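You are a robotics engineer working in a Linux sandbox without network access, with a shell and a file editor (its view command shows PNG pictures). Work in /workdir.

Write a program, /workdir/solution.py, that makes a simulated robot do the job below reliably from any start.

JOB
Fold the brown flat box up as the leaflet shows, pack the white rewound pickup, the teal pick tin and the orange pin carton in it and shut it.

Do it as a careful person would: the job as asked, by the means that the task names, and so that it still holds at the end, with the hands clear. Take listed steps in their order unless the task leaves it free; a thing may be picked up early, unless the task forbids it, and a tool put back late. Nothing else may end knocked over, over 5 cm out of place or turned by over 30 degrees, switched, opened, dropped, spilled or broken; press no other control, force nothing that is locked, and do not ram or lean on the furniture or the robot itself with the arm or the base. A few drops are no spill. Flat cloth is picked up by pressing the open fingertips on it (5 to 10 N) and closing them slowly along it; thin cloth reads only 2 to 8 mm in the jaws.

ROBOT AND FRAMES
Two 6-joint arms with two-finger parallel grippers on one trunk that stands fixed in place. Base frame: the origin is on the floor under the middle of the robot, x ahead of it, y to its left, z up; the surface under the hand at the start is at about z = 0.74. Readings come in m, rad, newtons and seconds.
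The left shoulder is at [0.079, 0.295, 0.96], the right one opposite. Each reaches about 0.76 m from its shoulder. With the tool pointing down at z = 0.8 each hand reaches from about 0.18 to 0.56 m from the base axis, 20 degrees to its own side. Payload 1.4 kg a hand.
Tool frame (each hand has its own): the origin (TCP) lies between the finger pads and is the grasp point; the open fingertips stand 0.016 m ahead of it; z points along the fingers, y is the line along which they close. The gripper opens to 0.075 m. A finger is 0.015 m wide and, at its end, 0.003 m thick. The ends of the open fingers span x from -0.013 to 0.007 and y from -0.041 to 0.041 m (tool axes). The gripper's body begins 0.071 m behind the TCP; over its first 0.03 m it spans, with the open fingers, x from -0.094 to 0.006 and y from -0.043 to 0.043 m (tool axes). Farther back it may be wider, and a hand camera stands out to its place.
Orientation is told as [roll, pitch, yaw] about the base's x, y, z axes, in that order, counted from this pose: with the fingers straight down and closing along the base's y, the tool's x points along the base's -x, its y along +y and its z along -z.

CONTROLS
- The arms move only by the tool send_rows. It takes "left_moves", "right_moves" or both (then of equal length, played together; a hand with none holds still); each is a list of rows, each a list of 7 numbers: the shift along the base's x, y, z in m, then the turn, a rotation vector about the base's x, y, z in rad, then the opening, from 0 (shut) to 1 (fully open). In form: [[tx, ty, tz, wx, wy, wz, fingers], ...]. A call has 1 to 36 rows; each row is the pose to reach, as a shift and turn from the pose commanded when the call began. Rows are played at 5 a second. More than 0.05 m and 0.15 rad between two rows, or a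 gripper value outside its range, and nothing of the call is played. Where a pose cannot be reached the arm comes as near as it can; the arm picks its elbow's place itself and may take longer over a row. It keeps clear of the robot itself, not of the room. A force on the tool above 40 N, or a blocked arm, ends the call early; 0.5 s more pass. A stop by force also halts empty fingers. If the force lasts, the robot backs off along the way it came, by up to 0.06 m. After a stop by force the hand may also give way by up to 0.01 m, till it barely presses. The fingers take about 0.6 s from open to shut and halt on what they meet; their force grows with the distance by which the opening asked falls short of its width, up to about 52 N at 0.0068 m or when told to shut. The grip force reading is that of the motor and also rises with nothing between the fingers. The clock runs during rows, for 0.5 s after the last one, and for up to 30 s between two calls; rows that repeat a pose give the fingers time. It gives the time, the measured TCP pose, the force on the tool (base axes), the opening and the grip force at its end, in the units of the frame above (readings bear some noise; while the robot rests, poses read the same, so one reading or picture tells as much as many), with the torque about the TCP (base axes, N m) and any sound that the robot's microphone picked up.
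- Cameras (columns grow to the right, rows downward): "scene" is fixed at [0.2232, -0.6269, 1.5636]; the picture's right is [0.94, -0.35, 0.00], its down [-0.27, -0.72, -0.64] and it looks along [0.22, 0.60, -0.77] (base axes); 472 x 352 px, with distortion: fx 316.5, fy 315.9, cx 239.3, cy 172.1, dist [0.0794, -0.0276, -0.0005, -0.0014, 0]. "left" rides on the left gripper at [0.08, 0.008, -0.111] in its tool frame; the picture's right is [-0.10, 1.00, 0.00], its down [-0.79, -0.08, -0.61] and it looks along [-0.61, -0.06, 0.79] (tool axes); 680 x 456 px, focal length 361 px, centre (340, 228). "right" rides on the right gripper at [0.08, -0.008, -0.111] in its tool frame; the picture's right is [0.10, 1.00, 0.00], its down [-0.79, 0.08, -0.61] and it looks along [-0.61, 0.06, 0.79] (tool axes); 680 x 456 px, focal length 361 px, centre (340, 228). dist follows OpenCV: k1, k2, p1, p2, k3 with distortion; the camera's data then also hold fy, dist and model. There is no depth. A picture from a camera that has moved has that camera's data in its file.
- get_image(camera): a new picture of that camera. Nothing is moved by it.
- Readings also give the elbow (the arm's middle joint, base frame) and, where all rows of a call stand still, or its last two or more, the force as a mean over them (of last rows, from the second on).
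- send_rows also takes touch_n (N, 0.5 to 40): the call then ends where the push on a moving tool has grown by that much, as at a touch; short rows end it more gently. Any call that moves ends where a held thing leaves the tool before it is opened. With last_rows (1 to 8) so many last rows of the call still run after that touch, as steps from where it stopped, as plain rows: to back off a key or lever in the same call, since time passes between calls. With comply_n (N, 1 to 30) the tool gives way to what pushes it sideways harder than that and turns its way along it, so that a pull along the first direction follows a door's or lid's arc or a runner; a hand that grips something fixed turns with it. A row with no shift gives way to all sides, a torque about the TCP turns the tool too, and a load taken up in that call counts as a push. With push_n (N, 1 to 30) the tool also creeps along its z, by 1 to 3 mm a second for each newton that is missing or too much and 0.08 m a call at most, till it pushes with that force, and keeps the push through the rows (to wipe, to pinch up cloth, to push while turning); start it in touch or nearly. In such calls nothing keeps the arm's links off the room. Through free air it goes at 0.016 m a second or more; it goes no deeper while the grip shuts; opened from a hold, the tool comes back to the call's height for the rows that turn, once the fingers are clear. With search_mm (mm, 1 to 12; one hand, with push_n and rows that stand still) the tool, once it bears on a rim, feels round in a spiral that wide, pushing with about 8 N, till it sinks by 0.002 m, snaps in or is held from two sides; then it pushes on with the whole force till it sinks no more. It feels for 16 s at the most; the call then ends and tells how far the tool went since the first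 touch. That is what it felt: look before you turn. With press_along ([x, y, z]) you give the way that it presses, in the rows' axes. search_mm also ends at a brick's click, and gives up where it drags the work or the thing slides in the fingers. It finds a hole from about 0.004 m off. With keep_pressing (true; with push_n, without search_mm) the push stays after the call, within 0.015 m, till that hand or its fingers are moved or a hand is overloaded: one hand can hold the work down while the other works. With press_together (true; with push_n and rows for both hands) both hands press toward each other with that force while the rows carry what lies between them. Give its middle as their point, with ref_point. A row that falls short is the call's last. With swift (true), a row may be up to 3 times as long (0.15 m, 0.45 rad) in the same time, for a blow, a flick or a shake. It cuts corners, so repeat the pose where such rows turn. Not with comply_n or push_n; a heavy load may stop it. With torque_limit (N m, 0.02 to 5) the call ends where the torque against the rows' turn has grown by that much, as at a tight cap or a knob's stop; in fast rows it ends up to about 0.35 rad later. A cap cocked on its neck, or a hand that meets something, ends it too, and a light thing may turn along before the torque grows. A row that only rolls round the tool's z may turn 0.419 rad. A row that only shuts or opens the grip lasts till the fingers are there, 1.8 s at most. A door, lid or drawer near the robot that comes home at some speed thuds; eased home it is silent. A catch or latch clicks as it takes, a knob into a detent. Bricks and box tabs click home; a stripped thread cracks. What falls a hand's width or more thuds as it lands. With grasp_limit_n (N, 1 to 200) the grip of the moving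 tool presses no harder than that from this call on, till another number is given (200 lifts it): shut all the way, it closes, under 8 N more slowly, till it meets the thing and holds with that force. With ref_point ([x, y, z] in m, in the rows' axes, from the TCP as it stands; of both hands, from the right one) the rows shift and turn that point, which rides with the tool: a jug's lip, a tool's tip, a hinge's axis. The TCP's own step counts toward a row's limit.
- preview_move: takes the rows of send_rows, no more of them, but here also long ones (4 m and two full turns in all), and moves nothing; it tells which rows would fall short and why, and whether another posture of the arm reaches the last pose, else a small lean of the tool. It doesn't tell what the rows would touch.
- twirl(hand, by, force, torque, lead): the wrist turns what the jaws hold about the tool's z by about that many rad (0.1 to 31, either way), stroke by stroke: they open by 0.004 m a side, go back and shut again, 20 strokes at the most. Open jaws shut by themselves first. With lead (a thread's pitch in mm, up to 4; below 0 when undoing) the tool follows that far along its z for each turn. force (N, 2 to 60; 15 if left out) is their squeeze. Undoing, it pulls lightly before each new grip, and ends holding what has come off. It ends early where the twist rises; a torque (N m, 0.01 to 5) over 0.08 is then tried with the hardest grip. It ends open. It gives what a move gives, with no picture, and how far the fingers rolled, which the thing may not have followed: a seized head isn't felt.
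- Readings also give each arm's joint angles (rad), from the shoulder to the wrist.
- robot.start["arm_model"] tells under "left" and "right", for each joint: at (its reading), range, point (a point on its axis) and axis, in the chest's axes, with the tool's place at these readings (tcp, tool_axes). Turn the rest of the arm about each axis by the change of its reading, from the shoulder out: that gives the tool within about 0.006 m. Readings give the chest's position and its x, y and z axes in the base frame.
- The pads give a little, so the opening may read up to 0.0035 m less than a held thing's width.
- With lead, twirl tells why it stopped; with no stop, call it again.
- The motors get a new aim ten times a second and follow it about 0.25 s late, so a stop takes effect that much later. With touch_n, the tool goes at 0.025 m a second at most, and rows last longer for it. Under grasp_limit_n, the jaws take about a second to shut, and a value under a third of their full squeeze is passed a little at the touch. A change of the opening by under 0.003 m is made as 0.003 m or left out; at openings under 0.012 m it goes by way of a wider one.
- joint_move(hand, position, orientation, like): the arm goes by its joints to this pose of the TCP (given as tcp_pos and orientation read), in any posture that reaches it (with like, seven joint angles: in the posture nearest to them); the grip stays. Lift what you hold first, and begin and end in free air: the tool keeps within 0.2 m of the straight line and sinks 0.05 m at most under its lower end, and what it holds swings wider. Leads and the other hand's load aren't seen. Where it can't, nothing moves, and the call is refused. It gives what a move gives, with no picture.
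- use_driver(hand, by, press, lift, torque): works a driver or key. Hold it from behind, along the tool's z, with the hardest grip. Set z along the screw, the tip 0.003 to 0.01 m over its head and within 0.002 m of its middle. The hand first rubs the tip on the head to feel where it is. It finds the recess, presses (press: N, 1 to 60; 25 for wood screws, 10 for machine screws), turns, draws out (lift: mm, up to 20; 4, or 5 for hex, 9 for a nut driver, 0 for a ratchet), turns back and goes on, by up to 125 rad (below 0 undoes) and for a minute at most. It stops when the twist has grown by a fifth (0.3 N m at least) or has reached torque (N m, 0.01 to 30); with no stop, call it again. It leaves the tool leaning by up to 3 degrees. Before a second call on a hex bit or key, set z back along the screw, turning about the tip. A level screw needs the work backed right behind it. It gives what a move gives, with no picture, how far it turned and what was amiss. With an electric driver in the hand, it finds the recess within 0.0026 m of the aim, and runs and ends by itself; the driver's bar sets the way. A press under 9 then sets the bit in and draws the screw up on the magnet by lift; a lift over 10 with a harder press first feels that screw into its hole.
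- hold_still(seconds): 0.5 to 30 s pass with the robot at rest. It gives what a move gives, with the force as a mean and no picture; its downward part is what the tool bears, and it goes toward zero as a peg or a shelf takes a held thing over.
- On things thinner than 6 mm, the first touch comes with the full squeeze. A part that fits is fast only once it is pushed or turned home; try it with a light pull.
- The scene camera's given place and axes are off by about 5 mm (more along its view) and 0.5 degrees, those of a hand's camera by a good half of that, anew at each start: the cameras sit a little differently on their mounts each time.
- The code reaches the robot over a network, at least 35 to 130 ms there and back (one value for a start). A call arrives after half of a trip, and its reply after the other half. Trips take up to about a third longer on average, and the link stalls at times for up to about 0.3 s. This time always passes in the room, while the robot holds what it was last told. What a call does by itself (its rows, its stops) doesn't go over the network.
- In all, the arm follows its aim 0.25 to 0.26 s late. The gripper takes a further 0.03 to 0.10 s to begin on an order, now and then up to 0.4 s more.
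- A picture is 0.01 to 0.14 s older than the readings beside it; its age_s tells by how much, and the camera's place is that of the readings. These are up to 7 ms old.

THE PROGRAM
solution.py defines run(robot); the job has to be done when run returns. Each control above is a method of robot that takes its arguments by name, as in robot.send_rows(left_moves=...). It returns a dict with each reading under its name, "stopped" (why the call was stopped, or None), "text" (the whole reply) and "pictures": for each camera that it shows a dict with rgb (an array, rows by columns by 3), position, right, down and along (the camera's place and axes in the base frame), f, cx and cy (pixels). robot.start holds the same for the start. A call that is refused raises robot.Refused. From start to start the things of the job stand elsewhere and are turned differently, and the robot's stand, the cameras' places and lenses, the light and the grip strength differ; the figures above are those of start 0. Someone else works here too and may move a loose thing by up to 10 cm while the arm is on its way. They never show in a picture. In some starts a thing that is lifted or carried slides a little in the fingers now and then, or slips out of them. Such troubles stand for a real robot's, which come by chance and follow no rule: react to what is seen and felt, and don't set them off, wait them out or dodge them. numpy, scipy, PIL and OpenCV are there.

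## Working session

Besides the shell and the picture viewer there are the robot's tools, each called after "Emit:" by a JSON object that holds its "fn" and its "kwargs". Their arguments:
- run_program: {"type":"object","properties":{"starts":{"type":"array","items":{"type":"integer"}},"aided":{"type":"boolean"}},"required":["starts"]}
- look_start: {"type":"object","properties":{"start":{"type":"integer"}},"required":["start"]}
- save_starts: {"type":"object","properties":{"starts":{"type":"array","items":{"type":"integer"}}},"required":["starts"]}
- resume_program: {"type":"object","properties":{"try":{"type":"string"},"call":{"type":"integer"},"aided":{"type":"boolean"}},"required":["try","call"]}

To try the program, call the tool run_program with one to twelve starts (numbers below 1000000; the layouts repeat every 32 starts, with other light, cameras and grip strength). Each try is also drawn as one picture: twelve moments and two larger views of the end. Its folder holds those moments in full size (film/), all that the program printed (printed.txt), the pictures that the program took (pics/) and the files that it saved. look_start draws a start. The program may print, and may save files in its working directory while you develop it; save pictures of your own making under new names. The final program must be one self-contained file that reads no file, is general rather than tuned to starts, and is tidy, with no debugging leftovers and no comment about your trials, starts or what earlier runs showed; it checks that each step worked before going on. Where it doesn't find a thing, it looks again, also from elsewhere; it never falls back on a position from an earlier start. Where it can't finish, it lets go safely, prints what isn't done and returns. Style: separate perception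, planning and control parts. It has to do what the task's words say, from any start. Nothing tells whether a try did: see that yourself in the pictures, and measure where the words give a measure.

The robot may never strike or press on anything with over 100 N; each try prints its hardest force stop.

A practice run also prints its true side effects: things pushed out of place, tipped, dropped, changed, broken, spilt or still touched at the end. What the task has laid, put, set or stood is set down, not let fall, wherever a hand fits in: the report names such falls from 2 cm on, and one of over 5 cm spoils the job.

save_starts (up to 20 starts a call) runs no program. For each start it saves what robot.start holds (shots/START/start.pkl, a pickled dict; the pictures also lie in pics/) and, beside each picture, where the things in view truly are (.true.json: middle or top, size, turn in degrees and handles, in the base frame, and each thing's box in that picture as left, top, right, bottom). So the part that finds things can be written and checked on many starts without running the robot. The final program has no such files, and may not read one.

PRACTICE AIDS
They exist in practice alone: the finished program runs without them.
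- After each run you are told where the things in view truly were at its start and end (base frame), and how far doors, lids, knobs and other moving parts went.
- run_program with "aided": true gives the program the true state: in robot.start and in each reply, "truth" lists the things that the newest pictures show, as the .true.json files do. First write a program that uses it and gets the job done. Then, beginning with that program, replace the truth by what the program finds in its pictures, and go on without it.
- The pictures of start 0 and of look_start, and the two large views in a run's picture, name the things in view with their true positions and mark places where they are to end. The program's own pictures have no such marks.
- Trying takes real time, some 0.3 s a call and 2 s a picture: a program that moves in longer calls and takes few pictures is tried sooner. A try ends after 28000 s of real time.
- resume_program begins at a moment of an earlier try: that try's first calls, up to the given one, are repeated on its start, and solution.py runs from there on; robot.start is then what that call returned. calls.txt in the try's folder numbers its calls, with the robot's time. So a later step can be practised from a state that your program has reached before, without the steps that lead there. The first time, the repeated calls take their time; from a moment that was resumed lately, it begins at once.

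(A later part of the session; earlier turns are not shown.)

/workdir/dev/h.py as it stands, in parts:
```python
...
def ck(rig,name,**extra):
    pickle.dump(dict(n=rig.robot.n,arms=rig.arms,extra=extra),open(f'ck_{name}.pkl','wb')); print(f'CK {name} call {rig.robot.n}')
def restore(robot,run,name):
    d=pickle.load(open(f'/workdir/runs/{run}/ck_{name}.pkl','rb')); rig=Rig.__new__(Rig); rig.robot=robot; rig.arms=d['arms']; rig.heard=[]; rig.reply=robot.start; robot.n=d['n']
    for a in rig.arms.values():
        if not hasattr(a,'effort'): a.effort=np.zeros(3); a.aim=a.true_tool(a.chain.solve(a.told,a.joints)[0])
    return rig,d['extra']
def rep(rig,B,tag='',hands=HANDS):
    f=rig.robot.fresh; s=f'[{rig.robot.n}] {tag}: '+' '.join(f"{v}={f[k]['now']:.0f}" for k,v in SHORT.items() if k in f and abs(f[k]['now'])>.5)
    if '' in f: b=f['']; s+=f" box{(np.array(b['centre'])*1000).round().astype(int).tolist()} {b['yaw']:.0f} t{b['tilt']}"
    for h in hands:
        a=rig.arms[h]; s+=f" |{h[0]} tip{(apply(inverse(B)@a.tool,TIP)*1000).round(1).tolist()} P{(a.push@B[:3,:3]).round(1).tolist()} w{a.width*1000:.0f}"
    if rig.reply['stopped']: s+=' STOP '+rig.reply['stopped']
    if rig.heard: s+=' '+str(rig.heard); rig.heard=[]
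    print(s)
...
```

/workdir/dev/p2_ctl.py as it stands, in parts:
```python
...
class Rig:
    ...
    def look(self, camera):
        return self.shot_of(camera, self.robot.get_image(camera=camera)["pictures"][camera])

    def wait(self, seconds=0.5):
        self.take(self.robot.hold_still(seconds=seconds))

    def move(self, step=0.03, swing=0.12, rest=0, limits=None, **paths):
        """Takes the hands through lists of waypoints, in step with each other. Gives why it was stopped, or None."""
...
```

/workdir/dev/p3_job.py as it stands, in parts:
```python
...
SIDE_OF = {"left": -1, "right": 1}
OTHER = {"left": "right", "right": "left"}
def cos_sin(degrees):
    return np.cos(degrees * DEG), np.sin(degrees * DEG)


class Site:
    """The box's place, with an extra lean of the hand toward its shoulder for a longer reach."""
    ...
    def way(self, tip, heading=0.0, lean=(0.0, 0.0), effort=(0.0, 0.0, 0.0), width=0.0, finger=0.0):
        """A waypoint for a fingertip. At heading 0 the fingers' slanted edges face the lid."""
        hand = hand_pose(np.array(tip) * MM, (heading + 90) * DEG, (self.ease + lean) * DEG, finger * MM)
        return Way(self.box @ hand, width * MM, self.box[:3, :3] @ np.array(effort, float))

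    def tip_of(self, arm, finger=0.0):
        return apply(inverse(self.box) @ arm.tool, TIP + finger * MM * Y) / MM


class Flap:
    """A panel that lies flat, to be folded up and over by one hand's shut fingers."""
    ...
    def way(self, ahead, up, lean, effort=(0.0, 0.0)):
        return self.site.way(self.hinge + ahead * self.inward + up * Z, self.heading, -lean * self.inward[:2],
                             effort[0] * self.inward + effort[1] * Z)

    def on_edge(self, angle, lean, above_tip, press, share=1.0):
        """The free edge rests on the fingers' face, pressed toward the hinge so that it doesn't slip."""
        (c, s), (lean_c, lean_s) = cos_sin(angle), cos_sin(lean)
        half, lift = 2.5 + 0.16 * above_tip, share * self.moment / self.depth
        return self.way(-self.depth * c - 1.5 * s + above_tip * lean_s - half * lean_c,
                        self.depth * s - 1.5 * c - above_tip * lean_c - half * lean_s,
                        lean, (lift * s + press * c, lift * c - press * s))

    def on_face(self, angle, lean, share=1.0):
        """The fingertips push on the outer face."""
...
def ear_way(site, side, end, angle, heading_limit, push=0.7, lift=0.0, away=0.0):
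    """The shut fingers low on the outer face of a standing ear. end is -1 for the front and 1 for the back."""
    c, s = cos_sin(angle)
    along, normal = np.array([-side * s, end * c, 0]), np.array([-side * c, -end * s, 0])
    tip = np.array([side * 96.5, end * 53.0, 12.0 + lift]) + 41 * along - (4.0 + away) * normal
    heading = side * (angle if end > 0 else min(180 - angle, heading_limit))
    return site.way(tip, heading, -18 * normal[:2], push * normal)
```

```bash
cd /workdir
cat > solution.py <<'E'
import sys; sys.path.insert(0,'/workdir/dev')
from h import *
from p3_job import *
@main
def run(robot):
    rig,e=restore(robot,'007_start23','cal'); B=e['B']; S=Site(B)
    def ang(n): return robot.truth[n]['now']
    def hold(h,tip,f=22,lat=0):
        s=SIDE_OF[h]; return S.way(tip,0,(s*18,0),(-s*lat,0,-f))
    for h in HANDS:
        s=SIDE_OF[h]; o=OTHER[h]; A=rig.arms[h]; F=Flap(S,(s*96.5,0),(-s,0),43.4,180); press=14; out=-F.depth-7
        def r(t): rep(rig,B,t,[h])
        rig.move(**{h:[F.way(out,90,0),F.way(out,12,0)],o:[hold(o,(-s*50,0,90),0),hold(o,(-s*50,0,12),0)]})
        rig.look(h)
        rig.move(**{h:[F.way(out,-3,0,(0,-4))],o:[hold(o,(-s*50,0,2))]},step=.01); z=S.tip_of(A)[2]-1.5
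        rig.move(**{h:[F.way(out,z,0,(0,-2)),F.way(-F.depth-1,z,0,(2,-2)),F.way(-F.depth+3,z,0,(press+2,-4))],o:[hold(o,(-s*50,0,2)),hold(o,(-s*50,0,2)),hold(o,(-s*50,0,2),lat=7)]},step=.004); r('push')
        x=(S.tip_of(A)-F.hinge)@F.inward; z=S.tip_of(A)[2]-1.5
        def arc(a):
            c,n=cos_sin(a); ft=F.moment/F.depth*min(1,a/20); return F.way(x+F.depth*(1-c),z+F.depth*n,0,(press*c+ft*n,ft*c-press*n))
        rig.move(**{h:[arc(a) for a in range(0,41,4)]},step=.004,rest=4); r('40')
        rig.move(**{h:[F.way(-50,26,0),F.way(-54,5,28)],o:[hold(o,(-s*50,0,2))]},step=.015); r('rest')
        if ang(h+' side')<8: return
        rig.move(**{h:[F.on_edge(18,28,8,0,0)]+[F.on_edge(a,28,8,np.interp(a,[20,65],[6,0])) for a in range(20,76,5)]},step=.006); r('hook')
        rig.move(**{h:[F.on_face(a,np.interp(a,[80,110],[28,10]),.65) for a in range(80,131,10)]},step=.008); r('130')
        for a,k in ((140,1),(150,1.5)):
            rig.move(**{h:[F.on_face(a,10,k)]},step=.004); r(f'a{a}')
        rig.wait(5); r('held')
        rig.move(**{h:[F.on_face(a,10,0) for a in range(140,69,-10)]+[F.way(-20,70,10)]},step=.012); r('done')
        rig.move(**{o:[hold(o,(-s*50,0,2),0),hold(o,(-s*50,0,90),0)]})
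    ck(rig,'sides',B=B)
    for h in HANDS[::-1]:
        s=SIDE_OF[h]; o=OTHER[h]
        rig.move(**{h:[S.way((s*120,60,70))],o:[hold(o,(-s*50,0,90),0)]}); rig.move(**{o:[hold(o,(-s*50,0,12),0),hold(o,(-s*50,0,2),8)]})
        for end in (1,-1):
            def E(a,**k): return ear_way(S,s,end,a,120,**k)
            rig.move(**{h:[E(-40,lift=55,push=0),E(-40,push=0)]}); rig.look(h); rep(rig,B,'start',[h])
            for a0,a1 in ((-30,40),(50,100),(110,140)):
                rig.move(**{h:[E(a) for a in range(a0,a1+1,10)]},step=.01); rep(rig,B,f'{h} {end} {a1}',[h])
            rig.wait(4)
            rig.move(**{h:[E(a,push=0) for a in range(130,59,-10)]+[E(60,push=0,lift=55)]},step=.015); rep(rig,B,'done',[h])
        rig.move(**{o:[hold(o,(-s*50,0,2),0),hold(o,(-s*50,0,90),0)]})
    ck(rig,'ears',B=B); rig.look('left'); rig.look('right'); rep(rig,B,'end')
E
```

```text
(no output)
```

Emit:
{"fn": "resume_program", "kwargs": {"try": "007_start23", "call": 19, "aided": true}}

```text
start 23: the program ran to its end; ended at 109 s after 31 calls; force stops 0; side effects: flat box is still touched; flat box right back ear is still touched; picture: runs/026_start23/film.png
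truly, at the start (base frame, m): brown flat box middle [0.388, -0.02, 0.741], turned -92.0 degrees; white rewound pickup middle [0.276, 0.185, 0.749], turned 19.0 degrees; brown flat box inside top [0.39, -0.02, 0.743], turned -92.0 degrees; teal pick tin middle [0.32, -0.238, 0.748], turned 25.0 degrees; orange pin carton middle [0.537, -0.254, 0.748], turned -43.0 degrees; brown flat box left front ear middle [0.311, 0.1, 0.741], turned to -0.0 degrees (shut 90.0, open 0.0); brown flat box inner wall middle [0.261, -0.016, 0.741], turned to -0.0 degrees (shut 90.0, open 0.0); brown flat box wall top middle [0.285, -0.017, 0.741], turned to -0.0 degrees (shut 90.0, open 0.0); brown flat box front wall middle [0.31, -0.018, 0.741], turned to -0.0 degrees (shut 90.0, open 0.0); brown flat box left side middle [0.392, 0.098, 0.741], turned to 0.0 degrees (shut 90.0, open 0.0); brown flat box right front ear middle [0.304, -0.136, 0.741], turned to -0.0 degrees (shut 90.0, open 0.0); brown flat box right side middle [0.384, -0.138, 0.741], turned to 0.0 degrees (shut 90.0, open 0.0); brown flat box left back ear middle [0.469, 0.095, 0.741], turned to 0.0 degrees (shut 90.0, open 0.0); brown flat box back wall middle [0.466, -0.023, 0.741], turned to -0.0 degrees (shut 90.0, open 0.0); brown flat box right back ear middle [0.462, -0.14, 0.741], turned to 0.0 degrees (shut 90.0, open 0.0); small valve middle [0.358, -0.379, 0.778], turned -90.0 degrees
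truly, at the end (base frame, m): brown flat box middle [0.388, -0.021, 0.741], turned -92.0 degrees; white rewound pickup middle [0.276, 0.185, 0.749], turned 19.0 degrees; brown flat box inside top [0.389, -0.021, 0.743], turned -92.0 degrees; teal pick tin middle [0.32, -0.238, 0.748], turned 25.0 degrees; orange pin carton middle [0.537, -0.254, 0.748], turned -43.0 degrees; brown flat box right back ear middle [0.458, -0.107, 0.764], turned to 37.6 degrees (shut 90.0, open 0.0); brown flat box left side middle [0.391, 0.078, 0.763], turned to 83.3 degrees (shut 90.0, open 0.0); brown flat box right lid wing middle [0.538, -0.133, 0.742], turned to -0.0 degrees (shut 90.0, open 0.0); brown flat box back wall middle [0.466, -0.023, 0.741], turned to 0.1 degrees (shut 90.0, open 0.0); brown flat box left back ear middle [0.468, 0.079, 0.762], turned to -6.7 degrees (shut 90.0, open 0.0); brown flat box left front ear middle [0.311, 0.084, 0.762], turned to -6.7 degrees (shut 90.0, open 0.0); brown flat box right side middle [0.385, -0.119, 0.763], turned to 84.2 degrees (shut 90.0, open 0.0); brown flat box lid middle [0.539, -0.025, 0.742], turned to 0.0 degrees (shut 90.0, open 0.0); brown flat box front wall middle [0.309, -0.018, 0.742], turned to 0.1 degrees (shut 90.0, open 0.0); brown flat box wall top middle [0.285, -0.018, 0.742], turned to -0.0 degrees (shut 90.0, open 0.0); brown flat box inner wall middle [0.26, -0.017, 0.742], turned to -0.0 degrees (shut 90.0, open 0.0)
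truly, parts that move: brown flat box left front ear turns from 90 (shut) to 0 (open) degrees: -0 at the start, -19.5 to -0 on the way, -6.7 at the end; brown flat box inner wall turns from 90 (shut) to 0 (open) degrees: -0 at the start, -0 to -0 on the way, -0 at the end; brown flat box wall top turns from 90 (shut) to 0 (open) degrees: -0 at the start, -0 to -0 on the way, -0 at the end; brown flat box front wall turns from 90 (shut) to 0 (open) degrees: -0 at the start, -0 to 0.1 on the way, 0.1 at the end; brown flat box left side turns from 90 (shut) to 0 (open) degrees: 0 at the start, 0 to 143.1 on the way, 83.3 at the end; brown flat box right front ear turns from 90 (shut) to 0 (open) degrees: -0 at the start, -25.5 to -0 on the way, -9.6 at the end; brown flat box right side turns from 90 (shut) to 0 (open) degrees: 0 at the start, 0 to 145.3 on the way, 84.2 at the end; brown flat box left back ear turns from 90 (shut) to 0 (open) degrees: 0 at the start, -19.5 to 0.1 on the way, -6.7 at the end
[23] push:  box[388, -20, 741] -92 t0 |l tip[-135.1, -2.0, -1.5] P[15.4, 0.5, -4.8] w0
[24] 40: LS=42 box[388, -20, 741] -92 t0 |l tip[-125.5, -1.9, 26.6] P[13.8, 0.3, -6.2] w0
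[25] rest: LS=17 box[388, -20, 741] -92 t0 |l tip[-150.4, 0.6, 8.2] P[1.4, -0.0, -1.6] w0
[26] hook: LS=75 box[388, -20, 741] -92 t0 |l tip[-107.9, -0.2, 35.4] P[3.8, -0.0, 0.5] w0
[27] 130: LS=126 box[388, -20, 741] -92 t0 |l tip[-76.2, -0.3, 30.3] P[2.8, 0.1, -2.7] w0
[28] a140: LS=135 lfe=-1 lbe=-1 box[388, -20, 741] -92 t0 |l tip[-71.5, -0.4, 25.8] P[3.6, 0.2, -4.8] w0
[29] a150: LS=140 lfe=-11 lbe=-11 box[388, -20, 741] -92 t0 |l tip[-68.7, -1.1, 22.0] P[4.5, 0.2, -8.3] w0
[30] held: LS=143 lfe=-20 lbe=-20 box[388, -20, 741] -92 t0 |l tip[-67.8, -1.2, 21.2] P[4.0, 0.2, -7.2] w0
[31] done: LS=83 lfe=-7 lbe=-7 box[388, -20, 741] -92 t0 |l tip[-117.3, -0.3, 70.1] P[-0.1, -0.2, 2.0] w0
[36] push: LS=83 lfe=-7 lbe=-7 box[388, -19, 741] -92 t0 |r tip[134.3, -0.2, -0.6] P[-16.0, 0.3, -8.0] w0
[37] 40: LS=83 RS=39 lfe=-7 lbe=-7 box[388, -19, 741] -92 t0 |r tip[125.9, -0.3, 26.1] P[-14.0, -0.0, -5.1] w0
[38] rest: LS=83 RS=15 lfe=-7 lbe=-7 box[388, -19, 741] -92 t0 |r tip[151.3, 0.3, 7.1] P[-1.2, -0.0, -1.2] w0
[39] hook: LS=83 RS=74 lfe=-7 lbe=-7 box[388, -19, 741] -92 t0 |r tip[107.2, -0.2, 36.1] P[-4.1, 0.0, -0.1] w0
[40] 130: LS=83 RS=126 lfe=-7 lbe=-7 box[388, -19, 741] -92 t0 |r tip[75.4, -0.4, 29.7] P[-2.1, 0.2, -1.8] w0
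[41] a140: LS=83 RS=136 lfe=-7 rfe=-2 lbe=-7 rbe=-2 box[388, -19, 741] -92 t0 |r tip[70.6, -0.7, 25.9] P[-3.7, 0.5, -5.8] w0
[42] a150: LS=83 RS=141 lfe=-7 rfe=-12 lbe=-7 rbe=-12 box[388, -19, 741] -92 t0 |r tip[68.0, -1.3, 22.6] P[-4.8, 0.4, -10.3] w0
[43] held: LS=83 RS=145 lfe=-7 rfe=-26 lbe=-7 rbe=-26 box[388, -19, 741] -92 t0 |r tip[66.7, -0.9, 20.9] P[-3.7, 0.3, -6.8] w0
[44] done: LS=83 RS=84 lfe=-7 rfe=-10 lbe=-7 rbe=-10 box[388, -19, 741] -92 t0 |r tip[117.3, 0.1, 70.2] P[0.2, 0.0, 1.3] w0
CK sides call 45
[49] start: LS=83 RS=84 lfe=-7 lbe=-7 rbe=-10 box[388, -21, 741] -92 t0 |r tip[126.0, 82.4, 12.5] P[-0.9, 0.4, -1.2] w0
[50] right 1 40: LS=83 RS=84 lfe=-7 lbe=-7 rbe=38 box[388, -21, 741] -92 t0 |r tip[73.3, 86.4, 12.9] P[0.1, -0.5, 2.1] w0
GIVEUP the right arm can't reach [ 0.5 -0.1  0.8]
```

```bash
cd /workdir; ls; wc -l dev/*.py solution.py
```

```text
dev
pics
runs
shots
solution.py
start0
tmp
   29 dev/ba.py
   65 dev/base.py
   22 dev/cal1.py
   14 dev/col.py
   66 dev/flat.py
   17 dev/g1.py
   61 dev/h.py
   13 dev/k1.py
    6 dev/lg.py
   21 dev/m0.py
    9 dev/m1.py
   15 dev/m2.py
   11 dev/mont.py
  173 dev/p0_geo.py
  221 dev/p1_vis.py
  215 dev/p2_ctl.py
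   63 dev/p3_job.py
   16 dev/r1.py
   29 dev/stiff.py
   15 dev/t_find.py
   42 solution.py
 1123 total
```

```bash
cd /workdir; cat dev/p0_geo.py; cat dev/p2_ctl.py
```

```text
"""Folds a flat mailer box, packs three small things in it and shuts it."""
import cv2
import numpy as np
from scipy.ndimage import map_coordinates
from scipy.optimize import least_squares
from scipy.spatial.transform import Rotation

# ============================================================================
# Geometry: poses, the box, the hand and the arm
# ============================================================================

MM = 0.001
DEG = np.pi / 180
TABLE_Z = 0.74
CARD = 3 * MM
X, Y, Z = np.eye(3)
TOOL_DOWN = np.diag([-1.0, 1.0, -1.0])
HANDS = ("left", "right")


def turn(vector):
    """The matrix of a rotation vector."""
    return cv2.Rodrigues(np.asarray(vector, float).reshape(3, 1))[0]


def turn_vector(matrix):
    return Rotation.from_matrix(matrix).as_rotvec()


def pose(position=(0, 0, 0), rotation=None):
    result = np.eye(4)
    result[:3, 3] = position
    if rotation is not None:
        result[:3, :3] = rotation
    return result


def inverse(frame):
    return pose(-frame[:3, :3].T @ frame[:3, 3], frame[:3, :3].T)


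def apply(frame, points):
    return np.asarray(points, float) @ frame[:3, :3].T + frame[:3, 3]


def about(point, vector):
    """The motion that turns by a rotation vector about a point."""
    rotation = turn(vector)
    return pose(np.asarray(point) - rotation @ point, rotation)


def blend(first, second, share):
    swing = turn_vector(second[:3, :3] @ first[:3, :3].T)
    return pose(first[:3, 3] + share * (second[:3, 3] - first[:3, 3]), turn(share * swing) @ first[:3, :3])


def on_table(x, y, yaw):
    return pose((x, y, TABLE_Z), turn(yaw * Z))


def yaw_of(frame):
    return np.arctan2(frame[1, 0], frame[0, 0])


def wrap(angle, period=2 * np.pi):
    return (angle + period / 2) % period - period / 2


def unit(vector):
    return vector / np.linalg.norm(vector, axis=-1, keepdims=True)


class Panel:
    """One stiff piece of the blank, in the flat blank's frame (mm).

    The frame lies on the table under the middle of the box's floor: x runs to
    the right along the long walls and y toward the lid.
    """

    def __init__(self, parent, hinge, axis, outline, creases):
        self.parent = parent
        self.hinge = np.array([*hinge, 1.5]) * MM
        self.axis = np.array(axis, float)
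        self.outline = np.array(outline, float) * MM
        self.creases = creases


def make_panels():
    def both_halves(half):
        return half + [(-x, y) for x, y in half[::-1]]

    panels = {
        "floor": Panel(None, (0, 0), X, both_halves([(96.5, -56.6), (96.5, 56.6)]), (0, 1, 2, 3)),
        "front": Panel("floor", (0, -56.6), -X, both_halves([(98, -99.7), (98, -56.6)]), (1, 3)),
        "top": Panel("front", (0, -99.7), -X, both_halves([(94, -106.5), (94.3, -99.7)]), (1, 3)),
        "inner": Panel("top", (0, -106.5), -X, both_halves(
            [(36, -147.7), (38, -150.7), (69, -150.7), (71, -147.7), (91, -147.7), (94, -106.5)]), (5,)),
        "back": Panel("floor", (0, 56.6), X, both_halves([(96.5, 56.6), (96.5, 99.8)]), (1, 3)),
        "lid": Panel("back", (0, 99.8), X, both_halves([(92, 99.8), (92, 202.6)]), (0, 1, 2, 3)),
        "flap": Panel("lid", (0, 202.6), X, both_halves([(88, 202.6), (76, 238.2)]), (3,)),
    }
    for name, s in (("right", 1), ("left", -1)):
        def sided(outline, s=s):
            return [(s * x, y) for x, y in outline]

        panels[name + " side"] = Panel("floor", (s * 96.5, 0), -s * Y, sided(
            [(96.5, -53), (139.9, -53), (139.9, 53), (96.5, 53)]), (0, 2, 3))
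        panels[name + " front ear"] = Panel(name + " side", (0, -53), -X, sided(
            [(100, -53), (100, -109.1), (128.1, -109.1), (138, -89.4), (138, -53)]), (4,))
        panels[name + " back ear"] = Panel(name + " side", (0, 53), X, sided(
            [(99.6, 53), (99.6, 104.1), (128.1, 104.1), (138, 84.1), (138, 53)]), (4,))
        panels[name + " wing"] = Panel("lid", (s * 92, 0), -s * Y, sided(
            [(92, 107.9), (100.5, 109.6), (109.7, 116.1), (119.1, 129.2), (127.5, 145.4), (127.5, 183.1),
             (92, 196.8)]), (6,))
    return panels


PANELS = make_panels()
SLOTS = [np.array([(s * 35, -52.5), (s * 72, -52.5), (s * 72, -47.1), (s * 35, -47.1)]) * MM for s in (1, -1)]


def panel_frames(angles):
    """For each panel, the motion from its place in the flat blank to its folded place."""
    frames = {}
    for name, panel in PANELS.items():
        fold = about(panel.hinge, panel.axis * angles.get(name, 0.0))
        frames[name] = frames[panel.parent] @ fold if panel.parent else fold
    return frames


class Chain:
    """Forward and inverse kinematics of one arm, as its motors reckon them."""

    JOINTS = [0, 1, 3, 4, 5, 6]

    def __init__(self, start, hand):
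        model = start["arm_model"][hand]
        chest = np.array(start["chest position"])
        self.home = np.array(model["at"])[self.JOINTS]
        self.limits = np.array(model["range"])[self.JOINTS]
        self.points = np.array(model["point"])[self.JOINTS] + chest
        self.axes = unit(np.array(model["axis"])[self.JOINTS])
        self.tool = pose(np.array(model["tcp"]) + chest,
                         Rotation.from_matrix(np.array(model["tool_axes"]).T).as_matrix())

    def links(self, joints):
        """The tool's pose and a point and the direction of each joint's axis."""
        frame, points, axes = np.eye(4), [], []
        for point, axis, change in zip(self.points, self.axes, joints - self.home):
            points.append(apply(frame, point))
            axes.append(frame[:3, :3] @ axis)
            frame = frame @ about(point, axis * change)
        return frame @ self.tool, np.array(points), np.array(axes)

    def forward(self, joints):
        return self.links(joints)[0]

    def solve(self, goal, joints):
        """The joint angles nearest to the goal, and by how much they miss it."""
        for _ in range(30):
            tool, points, axes = self.links(joints)
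            error = np.r_[goal[:3, 3] - tool[:3, 3], 0.2 * turn_vector(goal[:3, :3] @ tool[:3, :3].T)]
            if np.abs(error).max() < 2e-5:
                break
            jacobian = np.vstack([np.cross(axes, tool[:3, 3] - points).T, 0.2 * axes.T])
            step = np.linalg.solve(jacobian.T @ jacobian + 1e-5 * np.eye(6), jacobian.T @ error)
            joints = np.clip(joints + step * min(1.0, 0.4 / np.abs(step).max()), *self.limits.T)
        return joints, np.linalg.norm(error)

    def margin(self, joints):
        return np.minimum(joints - self.limits[:, 0], self.limits[:, 1] - joints).min()


from p1_vis import *  # DEV
# ============================================================================
# Control
# ============================================================================

OPENING = 75 * MM
TIP = np.array([1.5, 0, 16]) * MM


class GiveUp(Exception):
    """The job can't go on."""


class Arm:
    """One arm: what it was told, what it reads, and how its true pose differs from that."""

    WRIST_SAG = 0.012
    STIFFNESS = np.array([300.0, 200.0, 200.0, 17.0, 13.3, 11.5])
    FRICTION = np.array([1.0, 1.0, 0.8, 0.07, 0.03, 0.05])

    def __init__(self, start, hand):
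        self.hand = hand
        self.chain = Chain(start, hand)
        self.offsets = np.zeros(6)
        self.mount = np.zeros(6)
        self.grip = min(1.0, start[hand + "_width"] / OPENING)
        self.update(start)
        self.told = self.read
        self.aim, self.effort = self.read, np.zeros(3)

    def update(self, reply):
        orientation = Rotation.from_euler("xyz", reply[self.hand + "_orientation"]).as_matrix()
        self.read = pose(reply[self.hand + "_tcp_pos"], orientation @ TOOL_DOWN)
        self.joints = self.chain.solve(self.read, np.array(reply[self.hand + "_joint angles"])[Chain.JOINTS])[0]
        self.width = reply[self.hand + "_width"]
        self.force = np.array(reply[self.hand + "_force"])

    def bend(self, joints, offsets=None):
        """By how much the true joint angles exceed the read ones."""
        tool, points, axes = self.chain.links(joints)
        weight = apply(tool, [-0.04, 0, -0.13])
        sag = np.zeros(6)
        sag[3] = self.WRIST_SAG * axes[3] @ np.cross(weight - points[3], -12 * Z)
        return (self.offsets if offsets is None else offsets) + sag

    def true_tool(self, joints, offsets=None):
        return self.chain.forward(joints + self.bend(joints, offsets))

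    def true_camera(self, shot, offsets=None, mount=None):
        on_tool = inverse(self.chain.forward(shot.joints)) @ shot.told
        return nudged(self.true_tool(shot.joints, offsets) @ on_tool, self.mount if mount is None else mount)

    @property
    def tool(self):
        """Where the tool truly is."""
        return self.true_tool(self.joints)

    def levers(self, joints):
        """The torque in each joint for a force at the fingertips."""
        tool, points, axes = self.chain.links(joints)
        return np.cross(axes, apply(tool, TIP) - points)

    @property
    def push(self):
        """The force with which the fingertips push, judged by how far the joints trail their aims."""
        torques = (self.chain.solve(self.told, self.joints)[0] - self.joints) * self.STIFFNESS
        return np.linalg.lstsq(self.levers(self.joints) / self.FRICTION[:, None], torques / self.FRICTION, None)[0]

    def order_for(self, goal, effort, joints):
        """The pose to tell so that the tool pushes with an effort at a true pose.

        Also gives the joint angles there, and by how much the arm falls short of it.
        """
        bend = self.bend(joints)
        true, miss = self.chain.solve(goal, joints + bend)
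        joints = true - self.bend(true - bend)
        told = joints + self.levers(joints) @ effort / self.STIFFNESS
        return self.chain.forward(told), joints, miss + max(0.0, -self.chain.margin(told)) * 0.2


class Rig:
    """The two arms and the cameras."""

    def __init__(self, robot):
        self.robot = robot
        self.arms = {hand: Arm(robot.start, hand) for hand in HANDS}
        self.reply = robot.start
        self.heard = []

    def take(self, reply):
        self.reply = reply
        for arm in self.arms.values():
            arm.update(reply)
        self.heard += [line for line in reply["text"].splitlines() if "sound" in line or "click" in line]

    def shot_of(self, camera, picture):
        if camera not in self.arms:
            return Shot(picture)
        shot = Shot(picture, camera, self.arms[camera].joints)
        shot.camera = self.arms[camera].true_camera(shot)
        return shot

    def look(self, camera):
        return self.shot_of(camera, self.robot.get_image(camera=camera)["pictures"][camera])

    def wait(self, seconds=0.5):
        self.take(self.robot.hold_still(seconds=seconds))

    def move(self, step=0.03, swing=0.12, rest=0, limits=None, **paths):
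        """Takes the hands through lists of waypoints, in step with each other. Gives why it was stopped, or None."""
        now = {hand: Way(self.arms[hand].aim, self.arms[hand].grip * OPENING, self.arms[hand].effort) for hand in paths}
        rows = {hand: [] for hand in paths}
        for index in range(max(map(len, paths.values()))):
            goals = {hand: path[index].after(now[hand]) if index < len(path) else now[hand]
                     for hand, path in paths.items()}
            count = max(now[hand].rows_to(goals[hand], step, swing) for hand in paths)
            for hand in paths:
                rows[hand] += [now[hand].toward(goals[hand], k / count) for k in range(1, count + 1)]
            now = goals
        orders = {hand: self.orders(hand, rows[hand] + rows[hand][-1:] * rest) for hand in paths}
        for first in range(0, len(next(iter(orders.values()))), 36):
            stopped = self.send({hand: order[first:first + 36] for hand, order in orders.items()}, limits or {})
            if stopped:
                return stopped
        return None

    def orders(self, hand, ways):
        arm, joints, result = self.arms[hand], self.arms[hand].joints, []
        for way in ways:
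            order, joints, miss = arm.order_for(way.pose, way.effort, joints)
            if miss > 0.004:
                raise GiveUp(f"the {hand} arm can't reach {np.round(way.pose[:3, 3], 3)}")
            result.append((order, way))
        return result

    def send(self, orders, limits):
        moves = {}
        for hand, order in orders.items():
            told = self.arms[hand].told
            moves[hand + "_moves"] = [[*map(float, goal[:3, 3] - told[:3, 3]),
                                       *map(float, turn_vector(goal[:3, :3] @ told[:3, :3].T)),
                                       float(np.clip(way.width / OPENING, 0, 1))] for goal, way in order]
        reply = self.robot.send_rows(**moves, **limits)
        self.take(reply)
        for hand, order in orders.items():
            arm = self.arms[hand]
            arm.told, way = order[-1]
            arm.aim, arm.grip, arm.effort = way.pose, way.width / OPENING, way.effort
            if reply["stopped"]:
                arm.told, arm.aim, arm.effort = arm.read, arm.tool, np.zeros(3)
        return reply["stopped"]


class Way:
    """A waypoint: the tool's true pose, its opening and the force that it pushes with. None keeps a value."""

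    def __init__(self, pose=None, width=None, effort=(0.0, 0.0, 0.0)):
        self.pose, self.width, self.effort = pose, width, np.array(effort, float)

    def after(self, last):
        return Way(last.pose if self.pose is None else self.pose, last.width if self.width is None else self.width,
                   self.effort)

    def toward(self, goal, share):
        return Way(blend(self.pose, goal.pose, share), self.width + share * (goal.width - self.width),
                   self.effort + share * (goal.effort - self.effort))

    def rows_to(self, goal, step, swing):
        force = np.linalg.norm(goal.effort - self.effort)
        shift = np.linalg.norm(goal.pose[:3, 3] - self.pose[:3, 3])
        angle = np.linalg.norm(turn_vector(goal.pose[:3, :3] @ self.pose[:3, :3].T))
        return int(np.ceil(max(1, shift / step + force / 15, force / 4, angle / swing + force / 8,
                               abs(goal.width - self.width) / (0.35 * OPENING)) - 1e-3))


def hand_pose(tip, yaw=0.0, lean=(0.0, 0.0), finger=0.0):
    """The tool's pose with a fingertip at a point.

    The hand is turned by yaw, and then its top leans over by the vector lean (rad) about that fingertip.
    finger is the tip's place along the closing line.
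    """
    rotation = turn(np.cross(Z, [*lean, 0.0])) @ turn(yaw * Z) @ TOOL_DOWN
    return pose(np.asarray(tip) - rotation @ (TIP + finger * Y), rotation)


def calibrate(rig, fits):
    """Fits both arms' joint offsets and camera mounts to views of the blank, and gives the blank's pose."""
    guess = fits[0].box
    start = np.array([*guess[:2, 3], yaw_of(guess)])
    prior = np.r_[[0.015, 0.015, 0.03, 0.06, 0.06, 0.06], [0.005] * 3, [0.0025] * 3]
    slack = np.diag(np.r_[[0.003] * 3, [0.0007] * 3] ** 2)
    weights = [np.linalg.cholesky(np.linalg.inv(np.linalg.inv(fit.information) + slack)).T for fit in fits]

    def split(x):
        return {hand: x[12 * i:12 * i + 12] * prior for i, hand in enumerate(HANDS)}, on_table(*(start + 0.02 * x[24:]))

    def residuals(x):
        errors, box = split(x)
        result = [x[:24]]
        for fit, weight in zip(fits, weights):
            error = errors[fit.shot.hand]
            seen = rig.arms[fit.shot.hand].true_camera(fit.shot, error[:6], error[6:]) @ fit.view
            gap = inverse(box) @ seen
            result.append(weight @ np.r_[turn_vector(gap[:3, :3]), gap[:3, 3]])
        return np.concatenate(result)

    solution = least_squares(residuals, np.zeros(27), loss="soft_l1", f_scale=2.0, max_nfev=20)
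    errors, box = split(solution.x)
    for hand, error in errors.items():
        arm = rig.arms[hand]
        arm.offsets, arm.mount = error[:6], error[6:]
        arm.aim = arm.true_tool(arm.chain.solve(arm.told, arm.joints)[0])
    return box, np.abs(solution.fun[24:]).reshape(-1, 6).max(1)
```

```bash
cd /workdir; cat dev/p3_job.py; cat dev/h.py; cat solution.py
```

```text
from p2_ctl import *  # DEV
# ============================================================================
# Planning: hand paths in the box's frame, in mm, degrees and newtons
# ============================================================================

SIDE_OF = {"left": -1, "right": 1}
OTHER = {"left": "right", "right": "left"}


def cos_sin(degrees):
    return np.cos(degrees * DEG), np.sin(degrees * DEG)


class Site:
    """The box's place, with an extra lean of the hand toward its shoulder for a longer reach."""

    def __init__(self, box, ease=(0.0, 0.0)):
        self.box, self.ease = box, np.array(ease, float)

    def way(self, tip, heading=0.0, lean=(0.0, 0.0), effort=(0.0, 0.0, 0.0), width=0.0, finger=0.0):
        """A waypoint for a fingertip. At heading 0 the fingers' slanted edges face the lid."""
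        hand = hand_pose(np.array(tip) * MM, (heading + 90) * DEG, (self.ease + lean) * DEG, finger * MM)
        return Way(self.box @ hand, width * MM, self.box[:3, :3] @ np.array(effort, float))

    def tip_of(self, arm, finger=0.0):
        return apply(inverse(self.box) @ arm.tool, TIP + finger * MM * Y) / MM


class Flap:
    """A panel that lies flat, to be folded up and over by one hand's shut fingers."""

    def __init__(self, site, hinge, inward, depth, moment, heading=0.0):
        self.site, self.depth, self.moment, self.heading = site, depth, moment, heading
        self.hinge, self.inward = np.array([*hinge, 1.5]), np.array([*inward, 0.0])

    def way(self, ahead, up, lean, effort=(0.0, 0.0)):
        return self.site.way(self.hinge + ahead * self.inward + up * Z, self.heading, -lean * self.inward[:2],
                             effort[0] * self.inward + effort[1] * Z)

    def on_edge(self, angle, lean, above_tip, press, share=1.0):
        """The free edge rests on the fingers' face, pressed toward the hinge so that it doesn't slip."""
        (c, s), (lean_c, lean_s) = cos_sin(angle), cos_sin(lean)
        half, lift = 2.5 + 0.16 * above_tip, share * self.moment / self.depth
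        return self.way(-self.depth * c - 1.5 * s + above_tip * lean_s - half * lean_c,
                        self.depth * s - 1.5 * c - above_tip * lean_c - half * lean_s,
                        lean, (lift * s + press * c, lift * c - press * s))

    def on_face(self, angle, lean, share=1.0):
        """The fingertips push on the outer face."""
        c, s = cos_sin(angle)
        radius = self.depth - 9
        stand_off = 1.5 + 2.5 * abs(cos_sin(angle + lean - 90)[0])
        push = share * self.moment / radius
        return self.way(-radius * c - stand_off * s, radius * s - stand_off * c, lean, (push * s, push * c))


def ear_way(site, side, end, angle, heading_limit, push=0.7, lift=0.0, away=0.0):
    """The shut fingers low on the outer face of a standing ear. end is -1 for the front and 1 for the back."""
    c, s = cos_sin(angle)
    along, normal = np.array([-side * s, end * c, 0]), np.array([-side * c, -end * s, 0])
    tip = np.array([side * 96.5, end * 53.0, 12.0 + lift]) + 41 * along - (4.0 + away) * normal
    heading = side * (angle if end > 0 else min(180 - angle, heading_limit))
    return site.way(tip, heading, -18 * normal[:2], push * normal)
"""experiment harness"""
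from p2_ctl import *
import pickle,os,time
np.set_printoptions(precision=1,suppress=True,linewidth=220)
SIGN={'left':1,'right':-1}
class Log:
    def __init__(s,robot): s.r=robot; s.start=robot.start; s.Refused=robot.Refused; s.log=[('start',{},robot.start)]; s.n=0; s.truth={}; s.eat(robot.start)
    def eat(s,o):
        s.fresh={t['name'].replace('brown flat box','').strip():t for t in o.get('truth') or []}; s.truth.update(s.fresh)
    def __getattr__(s,n):
        def f(**k):
            o=getattr(s.r,n)(**k); s.log.append((n,k,o)); s.n+=1; s.eat(o); return o
        return f
    def save(s): pickle.dump(s.log,open('log.pkl','wb'))
SHORT={'left side':'LS','right side':'RS','left front ear':'lfe','right front ear':'rfe','left back ear':'lbe','right back ear':'rbe','front wall':'FW','wall top':'top','inner wall':'IW','back wall':'BW','lid':'lid','lid flap':'flap','left lid wing':'lw','right lid wing':'rw'}
def ck(rig,name,**extra):
    pickle.dump(dict(n=rig.robot.n,arms=rig.arms,extra=extra),open(f'ck_{name}.pkl','wb')); print(f'CK {name} call {rig.robot.n}')
def restore(robot,run,name):
    d=pickle.load(open(f'/workdir/runs/{run}/ck_{name}.pkl','rb')); rig=Rig.__new__(Rig); rig.robot=robot; rig.arms=d['arms']; rig.heard=[]; rig.reply=robot.start; robot.n=d['n']
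    for a in rig.arms.values():
        if not hasattr(a,'effort'): a.effort=np.zeros(3); a.aim=a.true_tool(a.chain.solve(a.told,a.joints)[0])
    return rig,d['extra']
def rep(rig,B,tag='',hands=HANDS):
    f=rig.robot.fresh; s=f'[{rig.robot.n}] {tag}: '+' '.join(f"{v}={f[k]['now']:.0f}" for k,v in SHORT.items() if k in f and abs(f[k]['now'])>.5)
    if '' in f: b=f['']; s+=f" box{(np.array(b['centre'])*1000).round().astype(int).tolist()} {b['yaw']:.0f} t{b['tilt']}"
    for h in hands:
        a=rig.arms[h]; s+=f" |{h[0]} tip{(apply(inverse(B)@a.tool,TIP)*1000).round(1).tolist()} P{(a.push@B[:3,:3]).round(1).tolist()} w{a.width*1000:.0f}"
    if rig.reply['stopped']: s+=' STOP '+rig.reply['stopped']
    if rig.heard: s+=' '+str(rig.heard); rig.heard=[]
    print(s)
def park(h): return hand_pose((.27,SIGN[h]*.33,.96),-SIGN[h]*.3)
def views(h,c):
    s=SIGN[h]
    return [hand_pose((c[0]-.03,c[1]+s*.10,.89),-s*.9,(0,s*.15)),hand_pose((c[0]-.07,c[1]+s*.03,.92),0),hand_pose((c[0]-.06,c[1]+s*.03,.87),-s*.3,(-.35,0)),hand_pose((c[0]-.04,c[1]-s*.04,.87),s*.7,(0,s*.3))]
def setup(robot):
    rig=Rig(robot); sh=[rig.shot_of(c,robot.start['pictures'][c]) for c in ('scene','left','right')]
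    E,_=search_blank(sh,(.4,.03),.26,np.arange(0,360,5)*DEG,cell=.006)
    rig.move(left=[Way(park('left'),0)],right=[Way(park('right'),0)],step=.045); fits=[]
    for h in HANDS:
        for v in views(h,E[:2,3]):
            try: rig.move(**{h:[Way(v,0)]},step=.04,rest=1)
            except GiveUp as e: print(e); continue
            s=rig.look(h); E2,sc=search_blank([s],E[:2,3],.05,yaw_of(E)+np.arange(-12,13,2)*DEG)
            f=BoxFit(s,E2,{},np.r_[[.06]*3,[.02]*3],spans=(20,14,9,6,4,3)); fits.append(f)
        rig.move(**{h:[Way(park(h),0)]},step=.04)
    B,err=calibrate(rig,fits)
    print('fits',[(f.count,round(f.share,2)) for f in fits],err,B[:2,3]*1000,yaw_of(B)/DEG)
    for h in HANDS: print(rig.arms[h].offsets/DEG,rig.arms[h].mount*1000)
    return rig,B
def hp(B,tip,yaw=0,lean=(0,0),finger=0):
    """box frame, mm & degrees; yaw 0 = slanted edge toward lid"""
    return B@hand_pose(np.array(tip)*MM,(yaw+90)*DEG,np.array(lean)*DEG,finger*MM)
def W(B,tip,yaw=0,lean=(0,0),f=(0,0,0),w=0,finger=0):
    return Way(hp(B,tip,yaw,lean,finger),None if w is None else w*MM,B[:3,:3]@np.array(f,float))
def main(go):
    def run(robot):
        robot=Log(robot)
        try: go(robot)
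        except GiveUp as e: print('GIVEUP',e)
        finally: robot.save()
    return run
import sys; sys.path.insert(0,'/workdir/dev')
from h import *
from p3_job import *
@main
def run(robot):
    rig,e=restore(robot,'007_start23','cal'); B=e['B']; S=Site(B)
    def ang(n): return robot.truth[n]['now']
    def hold(h,tip,f=22,lat=0):
        s=SIDE_OF[h]; return S.way(tip,0,(s*18,0),(-s*lat,0,-f))
    for h in HANDS:
        s=SIDE_OF[h]; o=OTHER[h]; A=rig.arms[h]; F=Flap(S,(s*96.5,0),(-s,0),43.4,180); press=14; out=-F.depth-7
        def r(t): rep(rig,B,t,[h])
        rig.move(**{h:[F.way(out,90,0),F.way(out,12,0)],o:[hold(o,(-s*50,0,90),0),hold(o,(-s*50,0,12),0)]})
        rig.look(h)
        rig.move(**{h:[F.way(out,-3,0,(0,-4))],o:[hold(o,(-s*50,0,2))]},step=.01); z=S.tip_of(A)[2]-1.5
        rig.move(**{h:[F.way(out,z,0,(0,-2)),F.way(-F.depth-1,z,0,(2,-2)),F.way(-F.depth+3,z,0,(press+2,-4))],o:[hold(o,(-s*50,0,2)),hold(o,(-s*50,0,2)),hold(o,(-s*50,0,2),lat=7)]},step=.004); r('push')
        x=(S.tip_of(A)-F.hinge)@F.inward; z=S.tip_of(A)[2]-1.5
        def arc(a):
            c,n=cos_sin(a); ft=F.moment/F.depth*min(1,a/20); return F.way(x+F.depth*(1-c),z+F.depth*n,0,(press*c+ft*n,ft*c-press*n))
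        rig.move(**{h:[arc(a) for a in range(0,41,4)]},step=.004,rest=4); r('40')
        rig.move(**{h:[F.way(-50,26,0),F.way(-54,5,28)],o:[hold(o,(-s*50,0,2))]},step=.015); r('rest')
        if ang(h+' side')<8: return
        rig.move(**{h:[F.on_edge(18,28,8,0,0)]+[F.on_edge(a,28,8,np.interp(a,[20,65],[6,0])) for a in range(20,76,5)]},step=.006); r('hook')
        rig.move(**{h:[F.on_face(a,np.interp(a,[80,110],[28,10]),.65) for a in range(80,131,10)]},step=.008); r('130')
        for a,k in ((140,1),(150,1.5)):
            rig.move(**{h:[F.on_face(a,10,k)]},step=.004); r(f'a{a}')
        rig.wait(5); r('held')
        rig.move(**{h:[F.on_face(a,10,0) for a in range(140,69,-10)]+[F.way(-20,70,10)]},step=.012); r('done')
        rig.move(**{o:[hold(o,(-s*50,0,2),0),hold(o,(-s*50,0,90),0)]})
    ck(rig,'sides',B=B)
    for h in HANDS[::-1]:
        s=SIDE_OF[h]; o=OTHER[h]
        rig.move(**{h:[S.way((s*120,60,70))],o:[hold(o,(-s*50,0,90),0)]}); rig.move(**{o:[hold(o,(-s*50,0,12),0),hold(o,(-s*50,0,2),8)]})
        for end in (1,-1):
            def E(a,**k): return ear_way(S,s,end,a,120,**k)
            rig.move(**{h:[E(-40,lift=55,push=0),E(-40,push=0)]}); rig.look(h); rep(rig,B,'start',[h])
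            for a0,a1 in ((-30,40),(50,100),(110,140)):
                rig.move(**{h:[E(a) for a in range(a0,a1+1,10)]},step=.01); rep(rig,B,f'{h} {end} {a1}',[h])
            rig.wait(4)
            rig.move(**{h:[E(a,push=0) for a in range(130,59,-10)]+[E(60,push=0,lift=55)]},step=.015); rep(rig,B,'done',[h])
        rig.move(**{o:[hold(o,(-s*50,0,2),0),hold(o,(-s*50,0,90),0)]})
    ck(rig,'ears',B=B); rig.look('left'); rig.look('right'); rep(rig,B,'end')
```

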